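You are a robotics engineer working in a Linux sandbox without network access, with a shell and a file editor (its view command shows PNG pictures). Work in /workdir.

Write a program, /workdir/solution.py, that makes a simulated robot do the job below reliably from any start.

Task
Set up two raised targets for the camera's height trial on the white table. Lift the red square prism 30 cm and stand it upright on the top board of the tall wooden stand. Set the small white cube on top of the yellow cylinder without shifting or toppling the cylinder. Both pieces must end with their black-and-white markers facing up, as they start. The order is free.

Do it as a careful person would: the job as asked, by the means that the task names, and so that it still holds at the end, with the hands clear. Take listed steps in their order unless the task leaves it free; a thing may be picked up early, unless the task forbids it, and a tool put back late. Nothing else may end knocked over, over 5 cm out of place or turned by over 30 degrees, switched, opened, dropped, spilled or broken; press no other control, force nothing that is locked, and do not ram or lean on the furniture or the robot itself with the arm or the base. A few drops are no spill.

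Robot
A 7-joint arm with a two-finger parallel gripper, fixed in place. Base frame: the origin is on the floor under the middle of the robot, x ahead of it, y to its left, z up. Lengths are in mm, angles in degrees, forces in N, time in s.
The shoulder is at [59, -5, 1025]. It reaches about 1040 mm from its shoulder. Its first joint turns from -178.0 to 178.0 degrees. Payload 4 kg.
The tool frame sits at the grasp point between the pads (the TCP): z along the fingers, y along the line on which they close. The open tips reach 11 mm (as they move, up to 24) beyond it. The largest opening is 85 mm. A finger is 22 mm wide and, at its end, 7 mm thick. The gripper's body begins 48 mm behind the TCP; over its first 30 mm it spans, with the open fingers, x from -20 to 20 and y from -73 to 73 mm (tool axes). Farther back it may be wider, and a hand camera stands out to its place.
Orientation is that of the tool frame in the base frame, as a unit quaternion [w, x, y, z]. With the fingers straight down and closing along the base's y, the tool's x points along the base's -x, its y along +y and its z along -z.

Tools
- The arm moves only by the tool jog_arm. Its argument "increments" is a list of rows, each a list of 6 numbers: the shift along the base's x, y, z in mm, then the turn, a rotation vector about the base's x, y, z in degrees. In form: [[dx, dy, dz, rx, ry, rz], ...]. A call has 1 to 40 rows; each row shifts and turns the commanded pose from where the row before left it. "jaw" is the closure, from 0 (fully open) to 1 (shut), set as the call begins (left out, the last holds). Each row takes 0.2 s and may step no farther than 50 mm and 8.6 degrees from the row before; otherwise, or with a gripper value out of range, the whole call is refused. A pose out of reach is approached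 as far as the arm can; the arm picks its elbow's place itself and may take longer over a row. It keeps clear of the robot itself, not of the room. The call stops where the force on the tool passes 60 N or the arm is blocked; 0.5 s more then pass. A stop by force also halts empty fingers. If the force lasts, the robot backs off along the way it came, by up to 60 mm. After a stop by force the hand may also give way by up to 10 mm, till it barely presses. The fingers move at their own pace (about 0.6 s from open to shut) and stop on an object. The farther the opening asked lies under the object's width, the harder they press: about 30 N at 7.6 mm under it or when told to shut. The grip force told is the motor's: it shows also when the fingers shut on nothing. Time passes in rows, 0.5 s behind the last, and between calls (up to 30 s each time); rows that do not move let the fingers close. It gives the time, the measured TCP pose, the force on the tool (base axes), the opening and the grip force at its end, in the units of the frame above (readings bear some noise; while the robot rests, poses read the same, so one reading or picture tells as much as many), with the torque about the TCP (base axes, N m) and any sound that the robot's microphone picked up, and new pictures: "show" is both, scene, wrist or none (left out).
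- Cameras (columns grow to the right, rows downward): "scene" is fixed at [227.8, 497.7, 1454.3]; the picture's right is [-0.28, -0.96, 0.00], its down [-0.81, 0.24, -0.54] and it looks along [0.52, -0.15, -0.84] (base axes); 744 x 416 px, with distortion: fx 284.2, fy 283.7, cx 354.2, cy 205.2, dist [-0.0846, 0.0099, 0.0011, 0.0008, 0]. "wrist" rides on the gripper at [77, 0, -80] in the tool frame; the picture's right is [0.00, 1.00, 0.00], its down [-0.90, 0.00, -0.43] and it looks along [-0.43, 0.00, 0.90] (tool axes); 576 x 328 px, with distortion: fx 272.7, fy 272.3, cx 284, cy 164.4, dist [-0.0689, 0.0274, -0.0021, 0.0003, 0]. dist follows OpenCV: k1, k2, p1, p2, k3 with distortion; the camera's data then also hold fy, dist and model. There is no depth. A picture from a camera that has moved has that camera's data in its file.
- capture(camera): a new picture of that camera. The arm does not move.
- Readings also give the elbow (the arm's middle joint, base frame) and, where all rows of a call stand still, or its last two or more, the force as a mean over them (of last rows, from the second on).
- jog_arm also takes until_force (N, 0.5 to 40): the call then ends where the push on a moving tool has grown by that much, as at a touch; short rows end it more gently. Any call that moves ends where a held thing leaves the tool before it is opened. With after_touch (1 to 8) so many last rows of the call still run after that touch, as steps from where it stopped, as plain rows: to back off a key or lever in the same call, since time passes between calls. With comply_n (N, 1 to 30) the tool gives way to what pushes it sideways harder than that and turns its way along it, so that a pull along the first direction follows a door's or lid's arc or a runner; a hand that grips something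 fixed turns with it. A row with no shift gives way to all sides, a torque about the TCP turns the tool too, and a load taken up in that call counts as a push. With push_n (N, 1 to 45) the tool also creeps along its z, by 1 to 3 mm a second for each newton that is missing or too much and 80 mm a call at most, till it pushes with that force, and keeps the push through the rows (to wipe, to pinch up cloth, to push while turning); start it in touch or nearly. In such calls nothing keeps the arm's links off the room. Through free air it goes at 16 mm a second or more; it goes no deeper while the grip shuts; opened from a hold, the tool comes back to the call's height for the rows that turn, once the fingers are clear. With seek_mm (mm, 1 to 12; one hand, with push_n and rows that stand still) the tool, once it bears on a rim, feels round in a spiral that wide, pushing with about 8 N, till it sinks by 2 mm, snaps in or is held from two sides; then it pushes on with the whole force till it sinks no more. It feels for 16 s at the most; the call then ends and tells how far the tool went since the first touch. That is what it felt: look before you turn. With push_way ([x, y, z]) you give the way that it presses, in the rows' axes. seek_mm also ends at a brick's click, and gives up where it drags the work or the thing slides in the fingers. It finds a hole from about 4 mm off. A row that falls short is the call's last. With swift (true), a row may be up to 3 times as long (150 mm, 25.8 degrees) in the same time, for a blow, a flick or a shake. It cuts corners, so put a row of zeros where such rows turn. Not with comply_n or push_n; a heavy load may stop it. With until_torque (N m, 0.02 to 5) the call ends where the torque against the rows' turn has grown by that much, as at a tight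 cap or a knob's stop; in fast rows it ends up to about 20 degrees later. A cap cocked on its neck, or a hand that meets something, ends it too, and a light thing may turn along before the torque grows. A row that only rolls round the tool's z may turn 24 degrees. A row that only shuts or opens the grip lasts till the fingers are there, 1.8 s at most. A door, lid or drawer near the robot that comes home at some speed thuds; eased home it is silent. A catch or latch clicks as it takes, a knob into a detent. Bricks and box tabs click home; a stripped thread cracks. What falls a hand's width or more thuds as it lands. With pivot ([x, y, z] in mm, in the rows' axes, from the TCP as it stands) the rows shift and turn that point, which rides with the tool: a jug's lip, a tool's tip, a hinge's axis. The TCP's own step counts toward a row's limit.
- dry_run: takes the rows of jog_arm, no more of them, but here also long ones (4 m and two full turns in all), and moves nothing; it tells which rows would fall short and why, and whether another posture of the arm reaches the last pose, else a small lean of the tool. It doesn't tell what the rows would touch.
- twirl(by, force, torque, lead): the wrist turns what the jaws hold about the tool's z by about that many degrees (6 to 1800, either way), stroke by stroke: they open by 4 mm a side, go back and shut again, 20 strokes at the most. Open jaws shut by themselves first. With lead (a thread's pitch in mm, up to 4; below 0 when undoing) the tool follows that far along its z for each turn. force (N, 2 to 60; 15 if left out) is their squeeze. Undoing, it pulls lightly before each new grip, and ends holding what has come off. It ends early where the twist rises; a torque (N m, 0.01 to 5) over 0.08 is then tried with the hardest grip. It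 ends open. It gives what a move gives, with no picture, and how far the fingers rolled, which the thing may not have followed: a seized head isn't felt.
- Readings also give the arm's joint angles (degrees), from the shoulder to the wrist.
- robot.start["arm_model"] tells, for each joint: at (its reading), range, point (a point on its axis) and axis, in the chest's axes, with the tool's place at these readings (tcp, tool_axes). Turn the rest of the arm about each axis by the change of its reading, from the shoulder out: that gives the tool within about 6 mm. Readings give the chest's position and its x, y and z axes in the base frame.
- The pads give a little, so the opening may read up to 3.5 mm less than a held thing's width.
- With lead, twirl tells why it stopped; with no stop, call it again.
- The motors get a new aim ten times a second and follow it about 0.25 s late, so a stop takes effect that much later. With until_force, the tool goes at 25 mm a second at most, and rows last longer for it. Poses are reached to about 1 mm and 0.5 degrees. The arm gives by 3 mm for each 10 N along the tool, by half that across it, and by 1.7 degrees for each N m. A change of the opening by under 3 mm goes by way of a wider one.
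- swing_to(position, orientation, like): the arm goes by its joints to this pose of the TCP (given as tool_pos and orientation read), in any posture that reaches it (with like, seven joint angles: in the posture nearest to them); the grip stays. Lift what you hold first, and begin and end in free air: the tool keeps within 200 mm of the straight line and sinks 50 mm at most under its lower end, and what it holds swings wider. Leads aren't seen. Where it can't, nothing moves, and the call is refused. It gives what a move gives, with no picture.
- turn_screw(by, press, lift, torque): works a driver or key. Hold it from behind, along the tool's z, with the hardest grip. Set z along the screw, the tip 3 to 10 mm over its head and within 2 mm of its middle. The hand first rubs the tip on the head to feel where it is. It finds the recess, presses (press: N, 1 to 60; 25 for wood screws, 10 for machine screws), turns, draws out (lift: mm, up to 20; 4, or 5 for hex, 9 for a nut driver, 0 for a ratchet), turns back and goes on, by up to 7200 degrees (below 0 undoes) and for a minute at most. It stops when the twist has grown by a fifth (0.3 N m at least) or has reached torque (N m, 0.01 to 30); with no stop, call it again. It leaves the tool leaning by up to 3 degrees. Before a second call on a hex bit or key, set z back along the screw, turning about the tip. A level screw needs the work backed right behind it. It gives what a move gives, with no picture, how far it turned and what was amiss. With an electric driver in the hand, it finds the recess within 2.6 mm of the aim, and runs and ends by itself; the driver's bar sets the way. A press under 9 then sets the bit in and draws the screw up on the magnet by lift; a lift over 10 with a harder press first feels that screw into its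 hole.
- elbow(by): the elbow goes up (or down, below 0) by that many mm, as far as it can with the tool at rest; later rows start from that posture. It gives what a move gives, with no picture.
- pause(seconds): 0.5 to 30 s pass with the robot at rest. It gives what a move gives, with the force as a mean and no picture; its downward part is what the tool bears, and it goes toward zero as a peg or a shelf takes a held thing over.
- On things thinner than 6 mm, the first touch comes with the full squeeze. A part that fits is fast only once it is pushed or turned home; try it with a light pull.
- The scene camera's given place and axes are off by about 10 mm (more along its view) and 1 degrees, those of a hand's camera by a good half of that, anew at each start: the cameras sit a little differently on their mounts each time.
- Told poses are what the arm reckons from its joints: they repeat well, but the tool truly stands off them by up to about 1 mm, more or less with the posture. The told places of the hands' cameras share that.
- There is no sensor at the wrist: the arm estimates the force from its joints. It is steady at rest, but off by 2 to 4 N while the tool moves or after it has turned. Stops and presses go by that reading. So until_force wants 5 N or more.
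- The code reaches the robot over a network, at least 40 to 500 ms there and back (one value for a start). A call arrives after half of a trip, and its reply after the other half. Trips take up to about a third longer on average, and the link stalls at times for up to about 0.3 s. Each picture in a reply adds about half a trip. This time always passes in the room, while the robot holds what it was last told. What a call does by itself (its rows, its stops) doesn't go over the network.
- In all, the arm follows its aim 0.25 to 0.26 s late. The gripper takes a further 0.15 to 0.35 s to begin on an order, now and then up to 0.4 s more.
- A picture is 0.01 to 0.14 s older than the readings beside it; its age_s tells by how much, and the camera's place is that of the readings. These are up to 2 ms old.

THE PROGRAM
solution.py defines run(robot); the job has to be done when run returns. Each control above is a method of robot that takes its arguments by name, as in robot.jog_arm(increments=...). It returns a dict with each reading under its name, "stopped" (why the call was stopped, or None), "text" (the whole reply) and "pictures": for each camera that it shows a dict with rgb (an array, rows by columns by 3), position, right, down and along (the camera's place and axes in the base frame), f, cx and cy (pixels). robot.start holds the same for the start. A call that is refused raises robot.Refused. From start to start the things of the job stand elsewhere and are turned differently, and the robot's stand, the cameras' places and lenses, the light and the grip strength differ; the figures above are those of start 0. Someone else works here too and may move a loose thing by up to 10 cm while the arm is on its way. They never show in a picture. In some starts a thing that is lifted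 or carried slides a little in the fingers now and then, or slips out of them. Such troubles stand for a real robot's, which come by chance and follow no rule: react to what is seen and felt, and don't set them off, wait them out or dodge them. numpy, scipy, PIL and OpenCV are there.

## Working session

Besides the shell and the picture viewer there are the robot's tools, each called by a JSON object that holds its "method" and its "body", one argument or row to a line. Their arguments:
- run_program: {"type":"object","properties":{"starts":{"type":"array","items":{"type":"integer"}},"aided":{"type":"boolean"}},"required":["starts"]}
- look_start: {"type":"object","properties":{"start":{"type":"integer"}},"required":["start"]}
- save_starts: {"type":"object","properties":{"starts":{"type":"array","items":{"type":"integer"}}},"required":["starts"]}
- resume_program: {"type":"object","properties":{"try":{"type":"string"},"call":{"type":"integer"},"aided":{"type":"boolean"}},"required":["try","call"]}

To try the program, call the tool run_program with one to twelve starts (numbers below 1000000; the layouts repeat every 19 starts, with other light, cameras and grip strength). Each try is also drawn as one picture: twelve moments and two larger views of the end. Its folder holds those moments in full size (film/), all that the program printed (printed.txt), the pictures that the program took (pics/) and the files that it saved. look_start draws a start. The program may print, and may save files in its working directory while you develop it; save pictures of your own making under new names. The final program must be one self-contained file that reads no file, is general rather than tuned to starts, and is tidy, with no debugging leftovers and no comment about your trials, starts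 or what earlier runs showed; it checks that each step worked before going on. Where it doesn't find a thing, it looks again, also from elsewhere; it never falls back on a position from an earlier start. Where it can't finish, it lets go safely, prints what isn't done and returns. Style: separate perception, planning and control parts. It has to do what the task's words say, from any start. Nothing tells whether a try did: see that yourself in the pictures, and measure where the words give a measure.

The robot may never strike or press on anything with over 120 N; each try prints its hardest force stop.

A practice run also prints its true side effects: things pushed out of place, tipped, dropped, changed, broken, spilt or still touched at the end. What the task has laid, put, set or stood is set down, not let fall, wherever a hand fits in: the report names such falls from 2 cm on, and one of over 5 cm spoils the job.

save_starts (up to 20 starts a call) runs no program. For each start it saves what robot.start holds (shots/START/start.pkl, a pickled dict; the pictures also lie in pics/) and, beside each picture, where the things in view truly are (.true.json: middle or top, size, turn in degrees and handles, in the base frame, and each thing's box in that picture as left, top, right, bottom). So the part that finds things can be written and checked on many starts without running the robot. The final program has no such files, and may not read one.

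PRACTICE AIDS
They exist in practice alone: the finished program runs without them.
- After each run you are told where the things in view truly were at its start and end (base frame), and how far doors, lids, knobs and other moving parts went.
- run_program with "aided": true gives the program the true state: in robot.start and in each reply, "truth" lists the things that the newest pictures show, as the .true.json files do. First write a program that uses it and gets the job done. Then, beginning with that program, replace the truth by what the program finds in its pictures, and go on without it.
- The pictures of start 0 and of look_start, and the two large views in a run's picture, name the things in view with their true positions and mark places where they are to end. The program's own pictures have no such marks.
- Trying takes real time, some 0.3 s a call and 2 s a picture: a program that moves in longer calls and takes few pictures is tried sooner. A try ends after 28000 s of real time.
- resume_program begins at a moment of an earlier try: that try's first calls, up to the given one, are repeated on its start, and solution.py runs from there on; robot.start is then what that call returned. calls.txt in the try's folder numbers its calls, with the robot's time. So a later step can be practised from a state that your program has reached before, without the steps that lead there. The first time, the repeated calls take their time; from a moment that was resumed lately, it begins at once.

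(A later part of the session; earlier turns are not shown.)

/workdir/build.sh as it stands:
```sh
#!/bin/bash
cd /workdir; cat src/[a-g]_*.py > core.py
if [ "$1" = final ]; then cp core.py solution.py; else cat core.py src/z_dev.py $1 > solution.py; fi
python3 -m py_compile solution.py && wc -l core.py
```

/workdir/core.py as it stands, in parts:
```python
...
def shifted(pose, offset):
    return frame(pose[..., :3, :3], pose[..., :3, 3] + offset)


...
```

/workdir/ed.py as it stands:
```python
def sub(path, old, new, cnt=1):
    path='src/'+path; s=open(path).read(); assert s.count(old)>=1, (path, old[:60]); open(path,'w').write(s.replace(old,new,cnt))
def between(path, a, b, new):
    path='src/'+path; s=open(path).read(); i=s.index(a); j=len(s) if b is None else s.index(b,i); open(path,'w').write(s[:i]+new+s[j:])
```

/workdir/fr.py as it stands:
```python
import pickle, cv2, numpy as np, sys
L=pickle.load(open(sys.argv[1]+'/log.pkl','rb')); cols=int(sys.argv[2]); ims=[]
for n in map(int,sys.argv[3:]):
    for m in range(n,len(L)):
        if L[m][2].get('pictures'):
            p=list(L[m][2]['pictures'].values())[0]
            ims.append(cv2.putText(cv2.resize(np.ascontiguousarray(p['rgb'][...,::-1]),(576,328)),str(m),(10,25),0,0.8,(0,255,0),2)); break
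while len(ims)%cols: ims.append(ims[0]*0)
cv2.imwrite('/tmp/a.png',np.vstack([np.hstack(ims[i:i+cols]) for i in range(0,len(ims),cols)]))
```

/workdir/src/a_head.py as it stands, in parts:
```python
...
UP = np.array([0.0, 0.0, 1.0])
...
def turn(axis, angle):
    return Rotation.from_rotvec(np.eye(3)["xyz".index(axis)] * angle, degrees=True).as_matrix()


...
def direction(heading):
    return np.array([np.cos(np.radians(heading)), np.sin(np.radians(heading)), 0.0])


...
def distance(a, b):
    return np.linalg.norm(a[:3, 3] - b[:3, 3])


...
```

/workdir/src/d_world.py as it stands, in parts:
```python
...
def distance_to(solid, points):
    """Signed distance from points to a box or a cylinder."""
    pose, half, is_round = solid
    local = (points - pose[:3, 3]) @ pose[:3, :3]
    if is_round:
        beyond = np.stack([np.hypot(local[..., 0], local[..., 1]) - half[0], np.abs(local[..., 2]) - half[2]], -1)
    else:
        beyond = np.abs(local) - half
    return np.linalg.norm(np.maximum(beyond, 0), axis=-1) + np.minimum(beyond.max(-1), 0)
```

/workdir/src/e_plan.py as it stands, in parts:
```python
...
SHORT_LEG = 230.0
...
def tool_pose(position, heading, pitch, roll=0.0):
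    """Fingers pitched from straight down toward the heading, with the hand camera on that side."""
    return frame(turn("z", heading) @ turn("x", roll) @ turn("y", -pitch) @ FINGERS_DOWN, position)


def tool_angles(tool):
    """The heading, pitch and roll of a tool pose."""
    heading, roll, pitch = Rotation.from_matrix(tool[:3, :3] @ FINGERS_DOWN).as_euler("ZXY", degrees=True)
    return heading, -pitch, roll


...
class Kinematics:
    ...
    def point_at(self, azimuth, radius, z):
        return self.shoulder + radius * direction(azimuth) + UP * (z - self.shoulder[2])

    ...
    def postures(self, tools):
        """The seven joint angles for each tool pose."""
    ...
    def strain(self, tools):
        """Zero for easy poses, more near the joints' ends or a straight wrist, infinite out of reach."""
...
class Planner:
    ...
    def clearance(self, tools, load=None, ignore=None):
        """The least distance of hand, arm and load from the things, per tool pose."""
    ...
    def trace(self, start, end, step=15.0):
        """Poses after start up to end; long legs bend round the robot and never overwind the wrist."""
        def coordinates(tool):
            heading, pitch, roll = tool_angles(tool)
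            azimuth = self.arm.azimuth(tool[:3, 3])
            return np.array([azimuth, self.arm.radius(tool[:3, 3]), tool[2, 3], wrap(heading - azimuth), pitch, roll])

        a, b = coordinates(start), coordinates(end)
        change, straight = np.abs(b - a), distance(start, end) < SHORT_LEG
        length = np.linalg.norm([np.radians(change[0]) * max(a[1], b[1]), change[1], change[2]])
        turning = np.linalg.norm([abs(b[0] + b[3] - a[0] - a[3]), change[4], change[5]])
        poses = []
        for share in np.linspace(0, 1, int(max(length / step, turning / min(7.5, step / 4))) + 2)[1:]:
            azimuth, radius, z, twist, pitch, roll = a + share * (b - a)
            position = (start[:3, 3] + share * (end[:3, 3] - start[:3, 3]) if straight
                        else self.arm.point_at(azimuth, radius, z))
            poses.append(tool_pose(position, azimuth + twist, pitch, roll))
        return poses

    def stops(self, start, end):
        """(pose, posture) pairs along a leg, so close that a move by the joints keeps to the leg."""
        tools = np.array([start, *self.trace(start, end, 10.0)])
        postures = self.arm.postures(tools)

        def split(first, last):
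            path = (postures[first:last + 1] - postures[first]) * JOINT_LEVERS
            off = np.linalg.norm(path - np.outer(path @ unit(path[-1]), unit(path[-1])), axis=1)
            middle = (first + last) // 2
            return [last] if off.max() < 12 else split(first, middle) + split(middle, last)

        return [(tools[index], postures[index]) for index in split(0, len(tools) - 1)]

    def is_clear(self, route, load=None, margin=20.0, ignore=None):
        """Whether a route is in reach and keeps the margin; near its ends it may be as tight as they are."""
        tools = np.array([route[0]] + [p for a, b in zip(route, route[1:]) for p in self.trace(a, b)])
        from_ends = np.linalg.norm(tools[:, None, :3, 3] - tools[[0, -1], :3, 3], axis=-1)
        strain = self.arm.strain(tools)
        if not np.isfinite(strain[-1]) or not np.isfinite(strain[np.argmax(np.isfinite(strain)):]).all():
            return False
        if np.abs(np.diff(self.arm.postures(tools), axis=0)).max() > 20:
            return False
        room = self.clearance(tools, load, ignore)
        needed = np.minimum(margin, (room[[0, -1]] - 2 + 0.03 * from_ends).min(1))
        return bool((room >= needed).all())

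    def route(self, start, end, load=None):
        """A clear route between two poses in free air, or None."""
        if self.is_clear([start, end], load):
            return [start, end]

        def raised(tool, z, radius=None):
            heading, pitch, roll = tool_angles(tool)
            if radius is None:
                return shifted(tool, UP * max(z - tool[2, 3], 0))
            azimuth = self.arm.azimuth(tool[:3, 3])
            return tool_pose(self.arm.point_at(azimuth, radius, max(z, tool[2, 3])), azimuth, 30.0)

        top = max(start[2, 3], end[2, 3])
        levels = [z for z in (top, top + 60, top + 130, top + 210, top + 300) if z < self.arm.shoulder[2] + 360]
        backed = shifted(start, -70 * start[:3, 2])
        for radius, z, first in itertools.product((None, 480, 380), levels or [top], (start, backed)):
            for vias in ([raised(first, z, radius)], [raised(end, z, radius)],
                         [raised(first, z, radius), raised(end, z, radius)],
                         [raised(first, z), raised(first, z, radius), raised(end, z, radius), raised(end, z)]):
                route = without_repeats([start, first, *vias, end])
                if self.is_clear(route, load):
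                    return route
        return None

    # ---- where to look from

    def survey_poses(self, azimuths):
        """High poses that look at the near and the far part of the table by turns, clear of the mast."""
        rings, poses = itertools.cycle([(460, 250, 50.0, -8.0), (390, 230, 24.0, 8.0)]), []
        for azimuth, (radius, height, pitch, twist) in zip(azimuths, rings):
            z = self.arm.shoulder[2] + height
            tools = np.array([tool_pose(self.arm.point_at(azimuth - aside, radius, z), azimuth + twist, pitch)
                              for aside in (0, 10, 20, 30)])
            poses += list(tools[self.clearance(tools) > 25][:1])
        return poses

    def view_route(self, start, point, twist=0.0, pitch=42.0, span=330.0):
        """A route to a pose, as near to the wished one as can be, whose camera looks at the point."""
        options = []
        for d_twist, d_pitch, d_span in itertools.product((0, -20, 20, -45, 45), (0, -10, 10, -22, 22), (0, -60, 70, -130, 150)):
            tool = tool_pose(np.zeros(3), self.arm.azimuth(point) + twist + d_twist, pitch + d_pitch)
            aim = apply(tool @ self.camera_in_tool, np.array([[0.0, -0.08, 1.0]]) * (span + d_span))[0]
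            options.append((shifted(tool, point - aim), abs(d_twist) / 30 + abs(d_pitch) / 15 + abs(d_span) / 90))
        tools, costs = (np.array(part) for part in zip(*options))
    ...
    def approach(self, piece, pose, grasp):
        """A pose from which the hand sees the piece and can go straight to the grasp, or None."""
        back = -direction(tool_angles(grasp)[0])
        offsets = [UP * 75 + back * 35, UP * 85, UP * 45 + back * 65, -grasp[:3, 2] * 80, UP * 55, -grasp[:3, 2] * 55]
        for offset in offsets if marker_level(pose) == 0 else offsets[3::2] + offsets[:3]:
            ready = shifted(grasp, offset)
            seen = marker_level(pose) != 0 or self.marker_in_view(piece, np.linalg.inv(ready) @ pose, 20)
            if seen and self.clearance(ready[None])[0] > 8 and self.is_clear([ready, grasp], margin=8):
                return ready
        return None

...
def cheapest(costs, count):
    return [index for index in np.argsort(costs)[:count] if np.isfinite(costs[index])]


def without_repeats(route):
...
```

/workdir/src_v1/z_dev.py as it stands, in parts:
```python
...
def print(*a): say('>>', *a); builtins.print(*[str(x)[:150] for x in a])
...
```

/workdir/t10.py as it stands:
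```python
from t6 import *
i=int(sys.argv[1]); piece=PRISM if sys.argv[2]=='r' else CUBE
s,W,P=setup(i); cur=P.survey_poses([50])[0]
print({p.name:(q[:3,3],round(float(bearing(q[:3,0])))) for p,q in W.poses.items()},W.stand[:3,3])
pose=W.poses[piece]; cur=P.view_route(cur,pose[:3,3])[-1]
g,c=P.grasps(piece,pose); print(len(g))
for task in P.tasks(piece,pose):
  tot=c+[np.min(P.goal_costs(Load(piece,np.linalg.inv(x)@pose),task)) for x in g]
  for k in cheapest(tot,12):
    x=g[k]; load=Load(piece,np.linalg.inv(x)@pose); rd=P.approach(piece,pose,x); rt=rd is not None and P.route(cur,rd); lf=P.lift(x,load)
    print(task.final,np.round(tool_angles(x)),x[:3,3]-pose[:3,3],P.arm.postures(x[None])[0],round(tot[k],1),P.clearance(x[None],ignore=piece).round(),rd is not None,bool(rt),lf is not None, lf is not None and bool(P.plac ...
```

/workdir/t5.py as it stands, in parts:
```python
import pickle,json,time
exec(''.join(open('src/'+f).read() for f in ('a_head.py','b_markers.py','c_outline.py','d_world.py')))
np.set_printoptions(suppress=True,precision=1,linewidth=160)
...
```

```bash
cd /workdir && python3 - <<'E'
from ed import *
sub('a_head.py','''    return Rotation.from_rotvec(np.eye(3)["xyz".index(axis)] * angle, degrees=True).as_matrix()''','''    return Rotation.from_rotvec(np.multiply.outer(angle, np.eye(3)["xyz".index(axis)]), degrees=True).as_matrix()''')
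sub('a_head.py','''    return np.array([np.cos(np.radians(heading)), np.sin(np.radians(heading)), 0.0])''','''    return turn("z", heading)[..., 0]''')
between('d_world.py','    local = (points - pose[:3, 3]) @ pose[:3, :3]\n    if is_round',None,'''    local = np.abs(pose[:3, :3].T @ (points.reshape(-1, 3) - pose[:3, 3]).T)
    if is_round:
        local, half = np.array([np.sqrt(local[0] ** 2 + local[1] ** 2), local[2]]), half[1:]
    beyond = local - half[:, None]
    return (np.sqrt((np.maximum(beyond, 0) ** 2).sum(0)) + np.minimum(beyond.max(0), 0)).reshape(points.shape[:-1])


''')
sub('e_plan.py','''        return self.shoulder + radius * direction(azimuth) + UP * (z - self.shoulder[2])''','''        return self.shoulder + (direction(azimuth).T * radius).T + np.multiply.outer(z - self.shoulder[2], UP)''')
between('e_plan.py','        change, straight = np.abs(b - a)','    def stops','''        change = np.abs(b - a)
        length = np.linalg.norm([np.radians(change[0]) * max(a[1], b[1]), change[1], change[2]])
        turning = np.linalg.norm([abs(b[0] + b[3] - a[0] - a[3]), change[4], change[5]])
        shares = np.linspace(0, 1, int(max(length, 4 * turning) / step) + 2)[1:, None]
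        azimuth, radius, z, twist, pitch, roll = (a + shares * (b - a)).T
        positions = (start[:3, 3] + shares * (end[:3, 3] - start[:3, 3]) if distance(start, end) < SHORT_LEG
                     else self.arm.point_at(azimuth, radius, z))
        return tool_pose(positions, azimuth + twist, pitch, roll)

''')
between('e_plan.py','        tools = np.array([route[0]] + [p for','    def route(self','''        tools = np.vstack([route[:1], *map(self.trace, route, route[1:])])
        reached = np.isfinite(self.arm.strain(tools))
        if not reached[np.argmax(reached):].all() or np.abs(np.diff(self.arm.postures(tools), axis=0)).max(initial=0) > 20:
            return False
        room = self.clearance(tools, load, ignore)
        from_ends = np.linalg.norm(tools[:, None, :3, 3] - tools[[0, -1], :3, 3], axis=-1)
        return bool((room >= np.minimum(margin, (room[[0, -1]] - 2 + 0.03 * from_ends).min(1))).all())

''')
sub('e_plan.py','''                if self.is_clear(route, load):
                    return route
        return None

    # ---- where''','''                if self.is_clear(route, load):
                    return route
        return self.detour(start, end, load)

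    def detour(self, start, end, load):
        """A route through roomy poses scattered round its two ends, or None."""
        def ways_out(tool):
            scatter = np.random.default_rng(0).normal(size=(300, 5)) * [90, 90, 70, 30, 15] + [0, 0, 70, 0, 5]
            heading, pitch, _ = tool_angles(tool)
            vias = tool_pose(tool[:3, 3] + scatter[:, :3], heading + scatter[:, 3], pitch + scatter[:, 4])
            room = self.clearance(vias, load)
            costs = np.where(room > 25, np.linalg.norm(scatter[:, :3], axis=1) - np.minimum(room, 120), np.inf)
            costs += 30 * self.arm.strain(vias) + np.where(vias[:, 2, 3] > tool[2, 3] - 20, 0, np.inf)
            clear = (via for via in vias[cheapest(costs, 40)] if self.is_clear([tool, via], load))
            return [tool, *itertools.islice(clear, 6)]

        for first, last in itertools.product(ways_out(start), ways_out(end)):
            route = without_repeats([start, first, last, end])
            if self.is_clear(route, load):
                return route
        return None

    # ---- where''')
E
./build.sh; python3 t10.py 1 r; python3 -m cProfile -s cumtime t6.py 4 | head -24 | cut -c1-130
```

```text
1642 core.py
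{'red prism': (array([481., 624., 880.]), -172), 'white cube': (array([210., 729., 830.]), -58), 'yellow cylinder': (array([388., 702., 896.]), 7), 'green prism': (array([139., 836., 870.]), 0)} [ 537.  453. 1100.]
9
False [ 8. 20.  0.] [ 8.  1. 61.] [ 62.  64.   0.  22.  16.  82. -55.] 10.5 [15.] True False True True
False [ 8. 20.  0.] [ 8.  1. 65.] [ 62.  64.   0.  21.  16.  83. -54.] 10.8 [16.] True False False False
False [ 8. 25.  0.] [ 8.  1. 65.] [ 64.  60.   0.  33.  21.  74. -59.] 10.8 [11.] True False True True
False [98. 15.  0.] [ 1. -8. 61.] [ 51.  64.   0.  21. -11.  85.  47.] 11.2 [3.] True False True True
False [98. 15.  0.] [ 1. -8. 65.] [ 51.  64.   0.  20. -11.  86.  47.] 11.3 [4.] True False False False
False [ 8. 20.  0.] [ 0.  0. 61.] [ 63.  62.   0.  26.  16.  80. -56.] 11.6 [8.] True False False False
False [ 8. 20.  0.] [ 0.  0. 65.] [ 63.  62.   0.  25.  16.  81. -55.] 11.7 [9.] True False False False
False [ 8. 25.  0.] [ 0.  0. 65.] [ 64.  58.   0.  35.  22.  73. -60.] 12.4 [4.] True False True True
False [98. 20.  0.] [-1.  8. 65.] [ 51.  61.   0.  27. -15.  78.  49.] 13.6 [3.] True False True True
4 r final tw 33 pitch 40 off [  4. -14.  57.] room 45 vis True tw2 11 2 2 [ 977.  977. 1267.] 2.3s
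4 w final tw 27 pitch 35 off [ 1. -8. 11.] room 19 vis True tw2 4 3 2 [ 881.  991.  991.  991. 1063.] 14.9s
         5464181 function calls (5447972 primitive calls) in 19.090 seconds

   Ordered by: cumulative time

   ncalls  tottime  percall  cumtime  percall filename:lineno(function)
    516/1    0.013    0.000   19.092   19.092 {built-in method builtins.exec}
        1    0.001    0.001   19.092   19.092 t6.py:1(<module>)
        4    0.002    0.000   14.694    3.673 core.py:1072(place)
       22    0.004    0.000   14.277    0.649 core.py:1108(carry)
     1402    0.171    0.000   13.058    0.009 core.py:875(is_clear)
       12    0.010    0.001   11.837    0.986 core.py:885(route)
        2    0.007    0.003    9.615    4.808 core.py:1041(pick)
     1096    0.250    0.000    4.694    0.004 core.py:826(clearance)
     3306    0.158    0.000    4.671    0.001 core.py:760(postures)
     4327    0.266    0.000    4.548    0.001 core.py:845(trace)
     2288    0.116    0.000    4.096    0.002 core.py:773(strain)
        6    0.003    0.000    4.050    0.675 core.py:909(detour)
       71    0.007    0.000    3.455    0.049 __init__.py:1(<module>)
    14430    2.720    0.000    3.211    0.000 core.py:676(distance_to)
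     2122    0.061    0.000    3.178    0.001 core.py:670(room_at)
    26621    0.918    0.000    3.077    0.000 numeric.py:1556(cross)
    10212    1.061    0.000    2.976    0.000 core.py:706(tool_angles)
```

```bash
cd /workdir && cat >> t10.py <<'E'
x=g[cheapest(tot,1)[0]]; rd=P.approach(piece,pose,x); print('ready',rd[:3,3],np.round(tool_angles(rd)),P.clearance(rd[None]),P.arm.strain(rd[None]),'cur',cur[:3,3],np.round(tool_angles(cur)),P.clearance(cur[None]))
for e in (cur,shifted(rd,UP*60),shifted(rd,-60*rd[:3,2])):
    tl=P.trace(rd,e); print(P.clearance(tl).round(),P.arm.strain(tl).round(1))
E
python3 t10.py 1 r | tail -7;  python3 t10.py 4 w | cut -c1-200
```

```text
False [ 8. 20.  0.] [ 0.  0. 65.] [ 63.  62.   0.  25.  16.  81. -55.] 11.7 [9.] True False False False
False [ 8. 25.  0.] [ 0.  0. 65.] [ 64.  58.   0.  35.  22.  73. -60.] 12.4 [4.] True False True True
False [98. 20.  0.] [-1.  8. 65.] [ 51.  61.   0.  27. -15.  78.  49.] 13.6 [3.] True False True True
ready [ 454.  620. 1016.] [ 8. 20.  0.] [23.] [inf] cur [ 400.  565. 1021.] [36. 42.  0.] [36.]
[22. 22. 23. 25. 28. 32. 37. 40. 38. 36.] [0. 0. 0. 0. 0. 0. 0. 0. 0. 0.]
[31. 41. 43. 44. 47.] [inf inf inf inf inf]
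[29. 37. 47. 53. 58.] [inf inf inf inf inf]
{'red prism': (array([225., 532., 880.]), 15), 'white cube': (array([377., 771., 830.]), -176), 'yellow cylinder': (array([487., 634., 896.]), -45)} [ 673.  348. 1100.]
64
True [94. 35.  0.] [ 1. -8. 11.] [ 61.  64.   0.  47. -28.  42.  50.] 0.6 [19.] True True True True
True [94. 35.  0.] [  1. -14.   7.] [ 60.  64.   0.  49. -29.  41.  51.] 0.7 [17.] True True True True
True [94. 30.  0.] [  1. -14.   7.] [ 61.  66.   0.  40. -21.  49.  43.] 0.7 [21.] True True True True
True [94. 40.  0.] [  1. -14.   7.] [ 59.  62.   0.  56. -40.  34.  63.] 0.8 [15.] True True True True
True [94. 30.  0.] [  1. -18.   7.] [ 61.  66.   0.  42. -21.  49.  43.] 0.8 [20.] True True True True
True [94. 40.  0.] [ 1. -8. 11.] [ 60.  63.   0.  54. -39.  35.  61.] 0.8 [15.] True True True True
True [94. 30.  0.] [ 1. -8. 11.] [ 62.  67.   0.  38. -20.  51.  42.] 0.9 [24.] True True True True
True [94. 35.  0.] [  1. -18.   7.] [ 60.  63.   0.  50. -30.  40.  52.] 0.9 [16.] True True True True
True [94. 35.  0.] [ 1. -8. 15.] [ 61.  64.   0.  47. -28.  43.  50.] 0.9 [19.] True True True True
True [94. 45.  0.] [  1. -14.   7.] [ 58.  61.   0.  61. -56.  30.  79.] 0.9 [14.] True True True True
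True [94. 35.  0.] [  1. -14.  11.] [ 60.  63.   0.  49. -29.  41.  51.] 1.0 [17.] True True True True
True [94. 40.  0.] [  1. -18.   7.] [ 59.  62.   0.  57. -41.  34.  64.] 1.0 [14.] True True True True
False [94. 30.  0.] [  1. -14.   7.] [ 61.  66.   0.  40. -21.  49.  43.] 3.8 [21.] True True True True
False [94. 35.  0.] [ 1. -8. 11.] [ 61.  64.   0.  47. -28.  42.  50.] 3.9 [19.] True True True True
False [94. 30.  0.] [  1. -18.   7.] [ 61.  66.   0.  42. -21.  49.  43.] 4.0 [20.] True True True True
False [94. 35.  0.] [  1. -14.   7.] [ 60.  64.   0.  49. -29.  41.  51.] 4.0 [17.] True True True True
False [94. 30.  0.] [ 1. -8. 11.] [ 62.  67.   0.  38. -20.  51.  42.] 4.0 [24.] True True True True
False [94. 30.  0.] [  1. -14.  11.] [ 61.  66.   0.  40. -21.  50.  43.] 4.1 [22.] True True True True
False [94. 35.  0.] [ 1. -8. 15.] [ 61.  64.   0.  47. -28.  43.  50.] 4.2 [19.] True True True True
False [94. 35.  0.] [  1. -18.   7.] [ 60.  63.   0.  50. -30.  40.  52.] 4.2 [16.] True True True True
False [94. 30.  0.] [  1. -18.  11.] [ 61.  65.   0.  42. -21.  49.  43.] 4.3 [20.] True True True True
False [94. 35.  0.] [  1. -14.  11.] [ 60.  63.   0.  49. -29.  41.  51.] 4.3 [17.] True True True True
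False [94. 30.  0.] [ 1. -8. 15.] [ 62.  67.   0.  37. -20.  51.  42.] 4.3 [25.] True True True True
False [94. 40.  0.] [ 1. -8. 11.] [ 60.  63.   0.  54. -39.  35.  61.] 4.3 [15.] True True True True
ready [378. 757. 922.] [94. 30.  0.] [36.] [0.] cur [ 330.  658. 1027.] [68. 42.  0.] [56.]
[30. 28. 28. 28. 27. 31. 38. 48. 56. 64. 56.] [0. 0. 0. 0. 0. 0. 0. 0. 0. 0. 0.]
[38. 43. 48. 53. 56.] [0. 1. 1. 1. 1.]
[32. 32. 32. 31. 27.] [0. 0. 0. 0. 0.]
```

```bash
cd /workdir && python3 - <<'E'
from ed import *
sub('e_plan.py','''            if seen and self.clearance(ready[None])[0] > 8 and self.is_clear([ready, grasp], margin=8):''','''            if seen and self.clearance(ready[None])[0] > 8 and self.is_clear([grasp, ready], margin=8):''')
E
./build.sh; python3 t6.py 1
```

```text
1642 core.py
1 red prism NO PICK
1 w final tw 44 pitch 40 off [  7. -12.   7.] room 28 vis True tw2 15 2 2 [ 877.  877.  877. 1059.] 1.5s
```

{"method": "run_program", "body": {
  "starts": [1,2,3,5,6,7,8,9],
  "aided": true
}}

```text
start 1: the program ran to its end; ended at 189 s after 118 calls; force stops 0; side effects: none; picture: runs/010_start1/film.png
truly, at the start (base frame, mm): red square prism middle [481.0, 624.0, 880.0], turned -172.0 degrees; top of the tall wooden stand top [537.0, 453.0, 1100.0], turned -45.0 degrees; white marker cube middle [210.0, 729.0, 830.0], turned -58.0 degrees; yellow cylinder middle [388.0, 702.0, 896.0], turned 7.0 degrees; upper clamp knob middle [731.0, -40.0, 1109.0], turned to 0.0 degrees (shut 0.0, open 180.0)
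truly, at the end (base frame, mm): red square prism middle [536.0, 451.0, 1180.0], turned -150.0 degrees; white marker cube middle [388.0, 702.0, 1022.0], turned -100.0 degrees; yellow cylinder middle [388.0, 702.0, 896.0], turned 7.0 degrees
truly, parts that move: upper clamp knob turns from 0 (shut) to 180 (open) degrees: 0 at the start, 0 to 0 on the way, 0 at the end
Done: both pieces stand in their places, markers up.
cpu 20

start 2: the program ran to its end; ended at 286 s after 159 calls; force stops 0; side effects: none; picture: runs/010_start2/film.png
truly, at the start (base frame, mm): red square prism middle [156.0, 379.0, 880.0], turned -173.0 degrees; top of the tall wooden stand top [540.0, 309.0, 1100.0], turned -45.0 degrees; white marker cube middle [40.0, 597.0, 830.0], turned 3.0 degrees; yellow cylinder middle [331.0, 615.0, 896.0], turned -130.0 degrees; upper clamp knob middle [696.0, -146.0, 1109.0], turned to 0.0 degrees (shut 0.0, open 180.0); tall wooden stand middle [540.0, 309.0, 950.0], turned -45.0 degrees
truly, at the end (base frame, mm): red square prism middle [539.0, 308.0, 1180.0], turned 90.0 degrees; white marker cube middle [332.0, 616.0, 1022.0], turned 10.0 degrees; yellow cylinder middle [331.0, 615.0, 896.0], turned -130.0 degrees; tall wooden stand middle [540.0, 309.0, 950.0], turned -45.0 degrees
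truly, parts that move: upper clamp knob turns from 0 (shut) to 180 (open) degrees: 0 at the start, 0 to 0 on the way, 0 at the end
Setback: the red prism left the fingers.
Setback: the place for the white cube is not where it was.
HEARD 120 thud
Setback: the white cube left the fingers.
Done: both pieces stand in their places, markers up.
cpu 28

start 3: the program ran to its end; ended at 746 s after 357 calls; force stops 0; side effects: none; picture: runs/010_start3/film.png
truly, at the start (base frame, mm): red square prism middle [396.0, 257.0, 880.0], turned -48.0 degrees; top of the tall wooden stand top [607.0, 352.0, 1100.0], turned -45.0 degrees; white marker cube middle [122.0, 545.0, 830.0], turned -49.0 degrees; yellow cylinder middle [425.0, 647.0, 896.0], turned 127.0 degrees; upper clamp knob middle [802.0, -111.0, 1109.0], turned to 0.0 degrees (shut 0.0, open 180.0)
truly, at the end (base frame, mm): red square prism middle [611.0, 353.0, 1180.0], turned 0.0 degrees; white marker cube middle [425.0, 649.0, 1022.0], turned -95.0 degrees; yellow cylinder middle [425.0, 646.0, 896.0], turned 127.0 degrees
truly, parts that move: upper clamp knob turns from 0 (shut) to 180 (open) degrees: 0 at the start, 0 to 0 on the way, 0 at the end; camera swivel turns from -75 (shut) to 30 (open) degrees: -0 at the start, -0 to -0 on the way, -0 at the end
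Setback: the fingers did not close on the red prism.
Setback: the fingers did not close on the red prism.
Setback: the fingers did not close on the red prism.
Setback: the fingers did not close on the red prism.
Setback: the fingers did not close on the red prism.
Setback: the fingers did not close on the white cube.
Setback: the fingers did not close on the white cube.
Setback: the fingers did not close on the white cube.
Setback: the fingers did not close on the white cube.
Setback: the fingers did not close on the white cube.
Setback: the fingers did not close on the red prism.
Setback: the fingers did not close on the red prism.
Setback: the fingers did not close on the red prism.
Setback: the fingers did not close on the red prism.
Setback: the fingers did not close on the red prism.
Done: both pieces stand in their places, markers up.
cpu 52

start 5: the program ran to its end; ended at 1084 s after 543 calls; force stops 0; side effects: yellow cylinder was pushed out of place; picture: runs/010_start5/film.png
truly, at the start (base frame, mm): red square prism middle [463.0, 385.0, 880.0], turned -104.0 degrees; top of the tall wooden stand top [609.0, 240.0, 1100.0], turned -45.0 degrees; white marker cube middle [129.0, 578.0, 830.0], turned 75.0 degrees; yellow cylinder middle [411.0, 544.0, 896.0], turned 102.0 degrees; upper clamp knob middle [767.0, -217.0, 1109.0], turned to 0.0 degrees (shut 0.0, open 180.0); tall wooden stand middle [609.0, 240.0, 950.0], turned -45.0 degrees
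truly, at the end (base frame, mm): red square prism middle [609.0, 240.0, 1180.0], turned 160.0 degrees; top of the tall wooden stand top [609.0, 240.0, 1100.0], turned -45.0 degrees; white marker cube middle [380.0, 561.0, 1022.0], turned 101.0 degrees; yellow cylinder middle [380.0, 562.0, 896.0], turned 65.0 degrees; tall wooden stand middle [609.0, 240.0, 950.0], turned -45.0 degrees
truly, parts that move: upper clamp knob turns from 0 (shut) to 180 (open) degrees: 0 at the start, 0 to 0 on the way, 0 at the end
Setback: the red prism left the fingers.
HEARD 140 thud
Setback: the red prism left the fingers.
Setback: the arm fell short of its aim.
Setback: the arm fell short of its aim.
HEARD 257 thud
Setback: the red prism left the fingers.
Setback: the white cube left the fingers.
Setback: the white cube left the fingers.
HEARD 499 thud
Done: both pieces stand in their places, markers up.
cpu 85

start 6: the program ran to its end; ended at 147 s after 96 calls; force stops 0; side effects: none; picture: runs/010_start6/film.png
truly, at the start (base frame, mm): red square prism middle [489.0, 59.0, 880.0], turned 94.0 degrees; top of the tall wooden stand top [667.0, -80.0, 1100.0], turned -90.0 degrees; white marker cube middle [453.0, 564.0, 830.0], turned -11.0 degrees; yellow cylinder middle [769.0, 193.0, 896.0], turned -95.0 degrees; tall wooden stand middle [667.0, -80.0, 950.0], turned -90.0 degrees
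truly, at the end (base frame, mm): red square prism middle [666.0, -80.0, 1180.0], turned 30.0 degrees; top of the tall wooden stand top [667.0, -80.0, 1100.0], turned -90.0 degrees; white marker cube middle [769.0, 193.0, 1022.0], turned -10.0 degrees; yellow cylinder middle [769.0, 193.0, 896.0], turned -95.0 degrees; tall wooden stand middle [667.0, -80.0, 950.0], turned -90.0 degrees
truly, parts that move: upper clamp knob turns from 0 (shut) to 180 (open) degrees: 0 at the start, 0 to 0 on the way, 0 at the end
Done: both pieces stand in their places, markers up.
cpu 18

start 7: the program ran to its end; ended at 234 s after 148 calls; force stops 0; side effects: none; picture: runs/010_start7/film.png
truly, at the start (base frame, mm): red square prism middle [307.0, 192.0, 880.0], turned 31.0 degrees; top of the tall wooden stand top [605.0, 280.0, 1100.0], turned -45.0 degrees; white marker cube middle [176.0, 378.0, 830.0], turned 179.0 degrees; yellow cylinder middle [420.0, 532.0, 896.0], turned -30.0 degrees; upper clamp knob middle [767.0, -217.0, 1109.0], turned to 0.0 degrees (shut 0.0, open 180.0)
truly, at the end (base frame, mm): red square prism middle [604.0, 278.0, 1180.0], turned -20.0 degrees; top of the tall wooden stand top [605.0, 280.0, 1100.0], turned -45.0 degrees; white marker cube middle [420.0, 531.0, 1022.0], turned -170.0 degrees; yellow cylinder middle [420.0, 532.0, 896.0], turned -30.0 degrees; tall wooden stand middle [605.0, 280.0, 950.0], turned -45.0 degrees
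truly, parts that move: upper clamp knob turns from 0 (shut) to 180 (open) degrees: 0 at the start, 0 to 0 on the way, 0 at the end
Setback: the white cube is no longer where it was.
Setback: the place for the white cube is not where it was.
Done: both pieces stand in their places, markers up.
cpu 25

start 8: the program ran to its end; ended at 142 s after 90 calls; force stops 0; side effects: none; picture: runs/010_start8/film.png
truly, at the start (base frame, mm): red square prism middle [467.0, 300.0, 880.0], turned 0.0 degrees; top of the tall wooden stand top [647.0, 392.0, 1100.0], turned -45.0 degrees; white marker cube middle [125.0, 723.0, 830.0], turned -103.0 degrees; yellow cylinder middle [443.0, 640.0, 896.0], turned 71.0 degrees; upper clamp knob middle [802.0, -111.0, 1109.0], turned to 0.0 degrees (shut 0.0, open 180.0)
truly, at the end (base frame, mm): red square prism middle [647.0, 391.0, 1180.0], turned 20.0 degrees; top of the tall wooden stand top [647.0, 392.0, 1100.0], turned -45.0 degrees; white marker cube middle [443.0, 639.0, 1022.0], turned -100.0 degrees; yellow cylinder middle [443.0, 640.0, 896.0], turned 71.0 degrees
truly, parts that move: upper clamp knob turns from 0 (shut) to 180 (open) degrees: 0 at the start, 0 to 0 on the way, 0 at the end
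Done: both pieces stand in their places, markers up.
cpu 16

start 9: the program ran to its end; ended at 546 s after 268 calls; force stops 0; side effects: none; picture: runs/010_start9/film.png
truly, at the start (base frame, mm): red square prism middle [525.0, 113.0, 880.0], turned 122.0 degrees; top of the tall wooden stand top [565.0, -80.0, 1100.0], turned -90.0 degrees; white marker cube middle [373.0, 496.0, 830.0], turned -24.0 degrees; yellow cylinder middle [662.0, 234.0, 896.0], turned -80.0 degrees; tall wooden stand middle [565.0, -80.0, 950.0], turned -90.0 degrees
truly, at the end (base frame, mm): red square prism middle [565.0, -80.0, 1180.0], turned -60.0 degrees; top of the tall wooden stand top [565.0, -80.0, 1100.0], turned -90.0 degrees; white marker cube middle [664.0, 234.0, 1022.0], turned -20.0 degrees; yellow cylinder middle [662.0, 234.0, 896.0], turned -80.0 degrees; tall wooden stand middle [565.0, -80.0, 950.0], turned -90.0 degrees
HEARD 45 thud
Setback: the red prism left the fingers.
Setback: the red prism left the fingers.
Setback: the red prism left the fingers.
HEARD 230 thud
Setback: the white cube left the fingers.
Done: both pieces stand in their places, markers up.
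cpu 39
```

```bash
cd /workdir && cat > ev.py <<'E'
import sys,re
d=sys.argv[1]; lo=int(sys.argv[2]) if len(sys.argv)>2 else 0; hi=int(sys.argv[3]) if len(sys.argv)>3 else 10**6; full=len(sys.argv)>4
n=0
for l in open(f'runs/{d}/log.txt'):
    m=re.match(r'(\d+) ',l)
    if m: n=int(m.group(1))
    if not lo<=n<=hi: continue
    if not full and (re.search(r'(look_at|sweep|pick|park)/go|   look',l) and not re.search('stopped|thud|crack',l)): continue
    l=re.sub(r'\[ *(-?\d+ +){6}-?\d+\] ','',l) if not full else l
    l=re.sub(r' +',' ',l).replace('red square prism','R').replace('white marker cube','W').replace('the force on the tool changed by as much as was ask','FORCE').replace('swing_to','sw')
    print(l.rstrip()[:170])
E
python3 gg.py runs/010_start{2,5,9,3} | cut -c5- | head -28; python3 ev.py 010_start9 28 50;  python3 ev.py 010_start9 60 240 | grep -v "advance/pick" | tail -60
```

```text
start2 33 r pitch 39 depth 25 back 16 y -0.7 dyaw -1 behind [28, 30, 30] gap 62.9 10.8 -> 62.9 10.8 Fz -0.2 
start2 58 r pitch 40 depth 23 back 15 y -0.4 dyaw 1 behind [29, 29, 29] gap 62.9 11.1 -> 62.9 11.1 Fz 2.9 
start2 101 w pitch 25 depth 22 back 14 y 0.8 dyaw 0 behind [26, 27, 27] gap 59.1 12.9 -> 59.1 12.9 Fz 2.5 
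start2 134 w pitch 35 depth 22 back 14 y 0.6 dyaw 0 behind [27, 27, 27] gap 59.1 12.5 -> 59.1 12.5 Fz 1.7 
start5 31 r pitch 40 depth 21 back 15 y -0.1 dyaw 0 behind [27, 27, 27] gap 62.9 7.5 -> 62.9 11.1 Fz -0.8 
start5 83 r pitch -18 depth 20 back 26 y -0.6 dyaw 0 behind [22, 25, 28] gap 63.2 7.1 -> 62.9 11.7 Fz 0.1 
start5 132 r pitch 40 depth 22 back 15 y -0.0 dyaw 0 behind [28, 28, 28] gap 62.9 6.8 -> 62.9 11.7 Fz 0.0 
start5 189 r pitch -10 depth 25 back -1 y -0.7 dyaw 0 behind [26, 27, 29] gap 62.9 7.5 -> 62.9 12.1 Fz -0.5 
start5 244 r pitch -18 depth 22 back 27 y 0.3 dyaw 40 behind [23, 26, 29] gap 62.9 7.3 -> 62.9 12.1 Fz 0.0 
start5 300 r pitch -13 depth 24 back 0 y -0.2 dyaw -11 behind [25, 27, 29] gap 62.9 8.0 -> 62.9 12.1 Fz 0.7 
start5 366 r pitch -18 depth 23 back 1 y 0.4 dyaw 8 behind [25, 27, 30] gap 62.9 8.5 -> 62.9 11.5 Fz 0.3 
start5 409 r pitch 40 depth 21 back 14 y 0.2 dyaw 0 behind [28, 28, 28] gap 62.9 7.1 -> 62.9 11.3 Fz 0.7 
start5 455 w pitch 10 depth 22 back 14 y -0.8 dyaw 1 behind [22, 24, 24] gap 59.7 9.2 -> 59.2 11.6 Fz -0.3 
start5 489 w pitch 20 depth 22 back 15 y -0.8 dyaw 0 behind [24, 25, 25] gap 59.2 8.9 -> 59.2 11.6 Fz 1.0 
start5 511 w pitch 25 depth 21 back 16 y -0.2 dyaw 1 behind [25, 25, 25] gap 59.7 8.7 -> 59.7 11.9 Fz 0.5 
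start9 37 r pitch 40 depth 23 back 13 y -0.2 dyaw 0 behind [29, 29, 29] gap 63.4 6.1 -> 62.7 10.0 Fz 0.8 
start9 89 r pitch -10 depth 25 back 2 y 0.3 dyaw 9 behind [26, 27, 29] gap 63.4 5.0 -> 62.7 10.3 Fz 0.1 
start9 142 r pitch 40 depth 20 back 15 y -0.4 dyaw 0 behind [27, 27, 27] gap 63.4 5.5 -> 62.7 11.9 Fz 0.7 
start9 166 r pitch 40 depth 21 back 14 y -0.7 dyaw 0 behind [28, 28, 28] gap 62.7 6.7 -> 62.7 9.8 Fz 1.5 
start9 188 r pitch 40 depth 20 back 14 y -0.5 dyaw -1 behind [27, 27, 27] gap 63.4 7.2 -> 62.7 11.4 Fz -0.3 
start9 223 w pitch 39 depth 20 back 13 y 0.1 dyaw 0 behind [27, 27, 27] gap 59.7 7.2 -> 59.1 9.9 Fz -1.9 
start9 244 w pitch 40 depth 20 back 15 y -0.4 dyaw 0 behind [25, 25, 25] gap 59.7 6.2 -> 59.1 11.9 Fz 0.1 
start3 27 r pitch 40 depth 36 back 13 y 0.2 dyaw 1 behind [32, 40, 40] gap 72.8 23.7 -> 72.8 23.7 Fz 2.4 
start3 46 r pitch 40 depth 34 back 14 y 0.2 dyaw 0 behind [31, 37, 37] gap 70.1 24.6 -> 70.1 24.6 Fz 2.7 
start3 65 r pitch 40 depth 34 back 14 y 0.3 dyaw 0 behind [32, 38, 38] gap 70.7 23.8 -> 70.7 23.8 Fz 3.2 
start3 84 r pitch 40 depth 35 back 14 y -0.0 dyaw 0 behind [31, 38, 38] gap 71.5 23.5 -> 71.5 23.5 Fz 3.6 
start3 103 r pitch 40 depth 36 back 14 y 0.4 dyaw 0 behind [30, 39, 39] gap 72.8 23.3 -> 72.8 23.3 Fz 2.4 
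start3 121 w pitch 35 depth 36 back 15 y 0.3 dyaw 1 behind [30, 38, 38] gap 67.5 23.6 -> 67.5 23.6 Fz -0.1 
35 68.9 advance/pick [518. 124.1 937.1] [-58. 40. 0.] 85.1 0.0 [-1.2, 0.8, 0.8]
37 72.2 advance/pick [517.8 124.4 937.4] [-58. 40. 0.] 63.4 6.1 [-0.9, 0.5, 0.8]
38 74.3 advance/pick [517.8 124.5 937.5] [-58. 40. 0.] 62.7 10.0 [-1.1, 0.5, 1.0]
39 76.1 advance/pick [519.4 124.7 977.3] [-58. 40. -0.] 62.7 8.9 [-1.4, -0.6, -1.4]
 TRUTH R [527. 114. 920.] 122.0 0
41 79.5 place/go [469.3 85.3 976.9] [-60. 40. 0.] 62.7 10.0 [-0.4, 0.8, -0.1]
 TRUTH R [476. 74. 919.] 120.0 1
42 81.0 sw place/go [ 469.5 85.2 1046.3] [-60. 40. -0.] 62.7 9.0 [-1.0, -0.2, -2.0]
 TRUTH R [476. 74. 984.] 120.0 1
43 82.7 sw place/go [ 469.3 85.5 1116. ] [-60. 39. 0.] 62.7 9.7 [-0.8, -0.4, -1.2]
 TRUTH R [ 476. 75. 1054.] 120.0 1
44 84.4 sw place/go [ 469.6 85. 1184.7] [-60. 39. 0.] 62.7 9.1 [-0.4, 1.1, -0.7]
 TRUTH R [ 477. 74. 1123.] 120.0 1
45 87.0 sw place/go [ 469.3 85.1 1263.8] [-60. 40. 0.] 58.1 0.0 [-1.3, 0.7, -1.2] the held thing left the tool; the commanded pose is now the measured o thud
 TRUTH R [357. 147. 832.] -54.0 90
>> Setback: the red prism left the fingers.
46 88.8 recover/let_go [ 469.4 85.1 1263.8] [-60. 40. 0.] 85.1 0.0 [-1.4, 0.4, -1.5]
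 TRUTH R [446. 254. 968.] -32.0 15
111 230.4 sw place/go [424.3 256.9 971.6] [-56. 80. 0.] 62.7 11.2 [1.0, 2.6, 0.6]
 TRUTH R [434. 243. 968.] -56.0 2
112 233.8 place/go [424.7 257.2 911.9] [-56. 80. -0.] 62.7 11.2 [-1.9, -0.2, 0.2]
 TRUTH R [434. 243. 908.] -56.0 3
113 234.9 place/set_down [424.7 257.2 911.8] [-56. 80. -0.] 62.7 10.7 [-2.2, -0.2, 0.3]
114 236.0 place/set_down [424.7 257.3 911.5] [-56. 80. 0.] 62.7 11.0 [-2.1, -0.6, -0.2]
116 237.9 place/set_down [423.2 257.8 911.6] [-56. 80. 0.] 62.7 11.0 [0.2, -0.3, -1.4]
117 244.2 place/set_down [423.4 258. 884.5] [-56. 80. 0.] 62.7 10.6 [-0.4, 1.1, 0.2] stopped in row 27: FORCE
 TRUTH R [433. 244. 881.] -56.0 2
119 246.7 set_down/bears [423.6 257.5 884.5] [-56. 80. 0.] 62.7 10.7 [0.9, 0.4, 0.2] stopped in row 4: FORCEe
120 248.5 place/set_down [423.6 257.5 884.6] [-56. 80. 0.] 85.1 0.1 [0.2, -0.2, -0.8]
 TRUTH R [432. 246. 880.] -56.0 0
121 250.7 set_down/back_off [404.2 286. 959.7] [-56. 80. 0.] 85.1 0.0 [1.0, -0.2, -0.2]
 TRUTH R [433. 245. 919.] -56.0 0
147 306.5 place/go [469. 86.3 978.8] [-60. 40. 0.] 63.4 12.1 [-0.9, -0.6, -0.6]
 TRUTH R [457. 112. 886.] -66.0 18
148 308.2 sw place/go [ 468.9 86.7 1048. ] [-60. 40. 0.] 56.8 0.0 [-0.8, -0.5, -1.2]
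 TRUTH R [452. 134. 884.] -58.0 6
>> Setback: the red prism left the fingers.
149 309.9 recover/let_go [ 468.9 86.6 1047.6] [-60. 40. 0.] 85.1 0.0 [-0.9, 0.1, -0.6]
 TRUTH R [440. 140. 880.] -59.0 0
 TRUTH R [441. 140. 920.] -59.0 0
170 354.8 place/go [469.4 85.7 978.9] [-60. 40. 0.] 63.4 0.3 [1.8, 0.5, -0.7]
 TRUTH R [478. 72. 880.] -60.0 0
>> Setback: the red prism left the fingers.
171 356.4 recover/let_go [469.2 86.1 978.9] [-60. 40. 0.] 85.1 0.0 [1.9, 0.1, -0.9]
 TRUTH R [477. 74. 905.] -59.0 3
193 401.6 place/go [471.2 84.2 995.6] [-60. 40. 0.] 62.7 12.2 [1.2, -0.6, -2.9]
 TRUTH R [478. 74. 923.] -59.0 3
194 402.8 place/go [464.2 96.2 991.6] [-60. 43. -0.] 62.7 11.5 [1.0, 0.8, -2.7]
 TRUTH R [472. 82. 920.] -60.0 1
195 404.5 sw place/go [ 463.7 96.3 1060.9] [-60. 43. -0.] 62.7 11.3 [1.8, 0.7, -2.4]
 TRUTH R [472. 82. 989.] -60.0 0
196 406.1 sw place/go [ 464. 96.1 1130.2] [-60. 43. -0.] 62.7 11.5 [1.3, 0.7, -3.6]
 TRUTH R [ 472. 82. 1058.] -60.0 0
197 407.7 sw place/go [ 463.6 96.2 1198.9] [-60. 43. -0.] 62.7 11.4 [1.3, 0.3, -3.7]
 TRUTH R [ 472. 83. 1127.] -60.0 0
198 409.5 sw place/go [ 464.2 96.5 1277.7] [-60. 43. -0.] 62.7 11.6 [0.4, 0.2, -2.3]
 TRUTH R [ 473. 83. 1205.] -60.0 0
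200 411.9 place/set_down [ 464.2 96.1 1282. ] [-60. 43. -0.] 62.7 11.0 [0.6, -0.2, -2.9]
 TRUTH R [ 473. 83. 1210.] -60.0 0
201 415.0 place/set_down [ 555.2 -65.5 1282.5] [-60. 43. 0.] 62.7 11.3 [2.3, 1.9, -3.1]
 TRUTH R [ 564. -79. 1210.] -60.0 0
203 417.4 place/set_down [ 554.9 -65.6 1267.8] [-60. 44. 0.] 62.7 11.2 [-0.9, -2.2, -0.3]
 TRUTH R [ 564. -79. 1196.] -60.0 1
204 421.7 place/set_down [ 555.5 -66.1 1252.4] [-60. 44. 0.] 62.7 11.3 [0.4, -0.7, 1.2] stopped in row 17: FORCE
 TRUTH R [ 564. -80. 1180.] -60.0 0
206 424.2 place/set_down [ 555.6 -66.1 1252.3] [-60. 44. 0.] 85.1 0.0 [0.3, -0.7, 1.4]
207 426.4 set_down/back_off [ 538. -35.2 1327. ] [-60. 44. 0.] 85.1 0.0 [-0.6, 0.5, -1.4]
227 466.8 place/go [361. 501.3 917.9] [-24. 40. -0.] 59.1 10.1 [0.3, -0.8, -1.6]
 TRUTH W [373. 496. 869.] -24.0 0
228 468.7 sw place/go [455.1 403.7 918. ] [-22. 41. 0.] 59.1 9.9 [-0.6, -0.3, -0.3]
 TRUTH W [468. 399. 869.] -22.0 0
229 470.7 sw place/go [525.1 282.9 917.6] [-20. 41. 0.] 59.1 10.4 [-0.2, 0.2, -1.0]
 TRUTH W [538. 278. 869.] -20.0 1
230 473.2 place/go [ 525. 282.7 1099.7] [-20. 41. 0.] 54.1 0.1 [-0.2, -1.0, -1.3] thud
 TRUTH W [535. 276. 830.] -20.0 0
>> Setback: the white cube left the fingers.
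231 474.9 recover/let_go [ 524.8 282.7 1099.9] [-20. 41. 0.] 84.8 0.0 [-0.2, -0.9, -1.3]
```

```bash
cd /workdir && grep "   look" runs/010_start3/log.txt | cut -c1-220 | head -9;  grep "   look" runs/010_start3/log.txt | cut -c1-220 | tail -3; python3 fr.py runs/010_start3 3 4 9 13 17 20 23 26
```

```text
7    look {} tab None None
11    look {'r': ([397.1, 259.4, 858.6], 0, 22), 'w': ([123.8, 555.3, 808.6], 0, 17)} tab 778.6 None
14    look {'g': ([201.2, 778.7, 850.9], 0, 15), 'y': ([431.6, 660.1, 876.9], 0, 21)} tab 780.9 None
17    look {'r': ([400.5, 260.2, 865.1], 0, 38)} tab 785.1 [615.9 357.4]
24    look {'r': ([397.3, 257.0, 866.3], 0, 55)} tab 786.3 [615.9 357.4]
26    look {'r': ([397.0, 257.7, 867.1], 0, 110)} tab 787.1 [615.9 357.4]
36    look {'r': ([398.5, 258.0, 867.3], 0, 37)} tab 787.3 [615.9 357.4]
43    look {'r': ([398.7, 257.0, 867.5], 0, 55)} tab 787.5 [615.9 357.4]
45    look {'r': ([398.1, 257.5, 867.2], 0, 107)} tab 787.2 [615.9 357.4]
348    look {'r': ([614.8, 352.8, 1153.7], 0, 57)} tab 773.7 [613.8 352.1]
353    look {'g': ([198.8, 766.1, 850.4], 0, 22), 'w': ([426.8, 648.7, 1002.4], 0, 29)} tab 780.4 [613.8 352.1]
356    look {'w': ([432.3, 655.7, 1002.4], 0, 19), 'r': ([615.5, 354.8, 1160.4], 0, 37)} tab 780.4 [613.8 352.1]
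```

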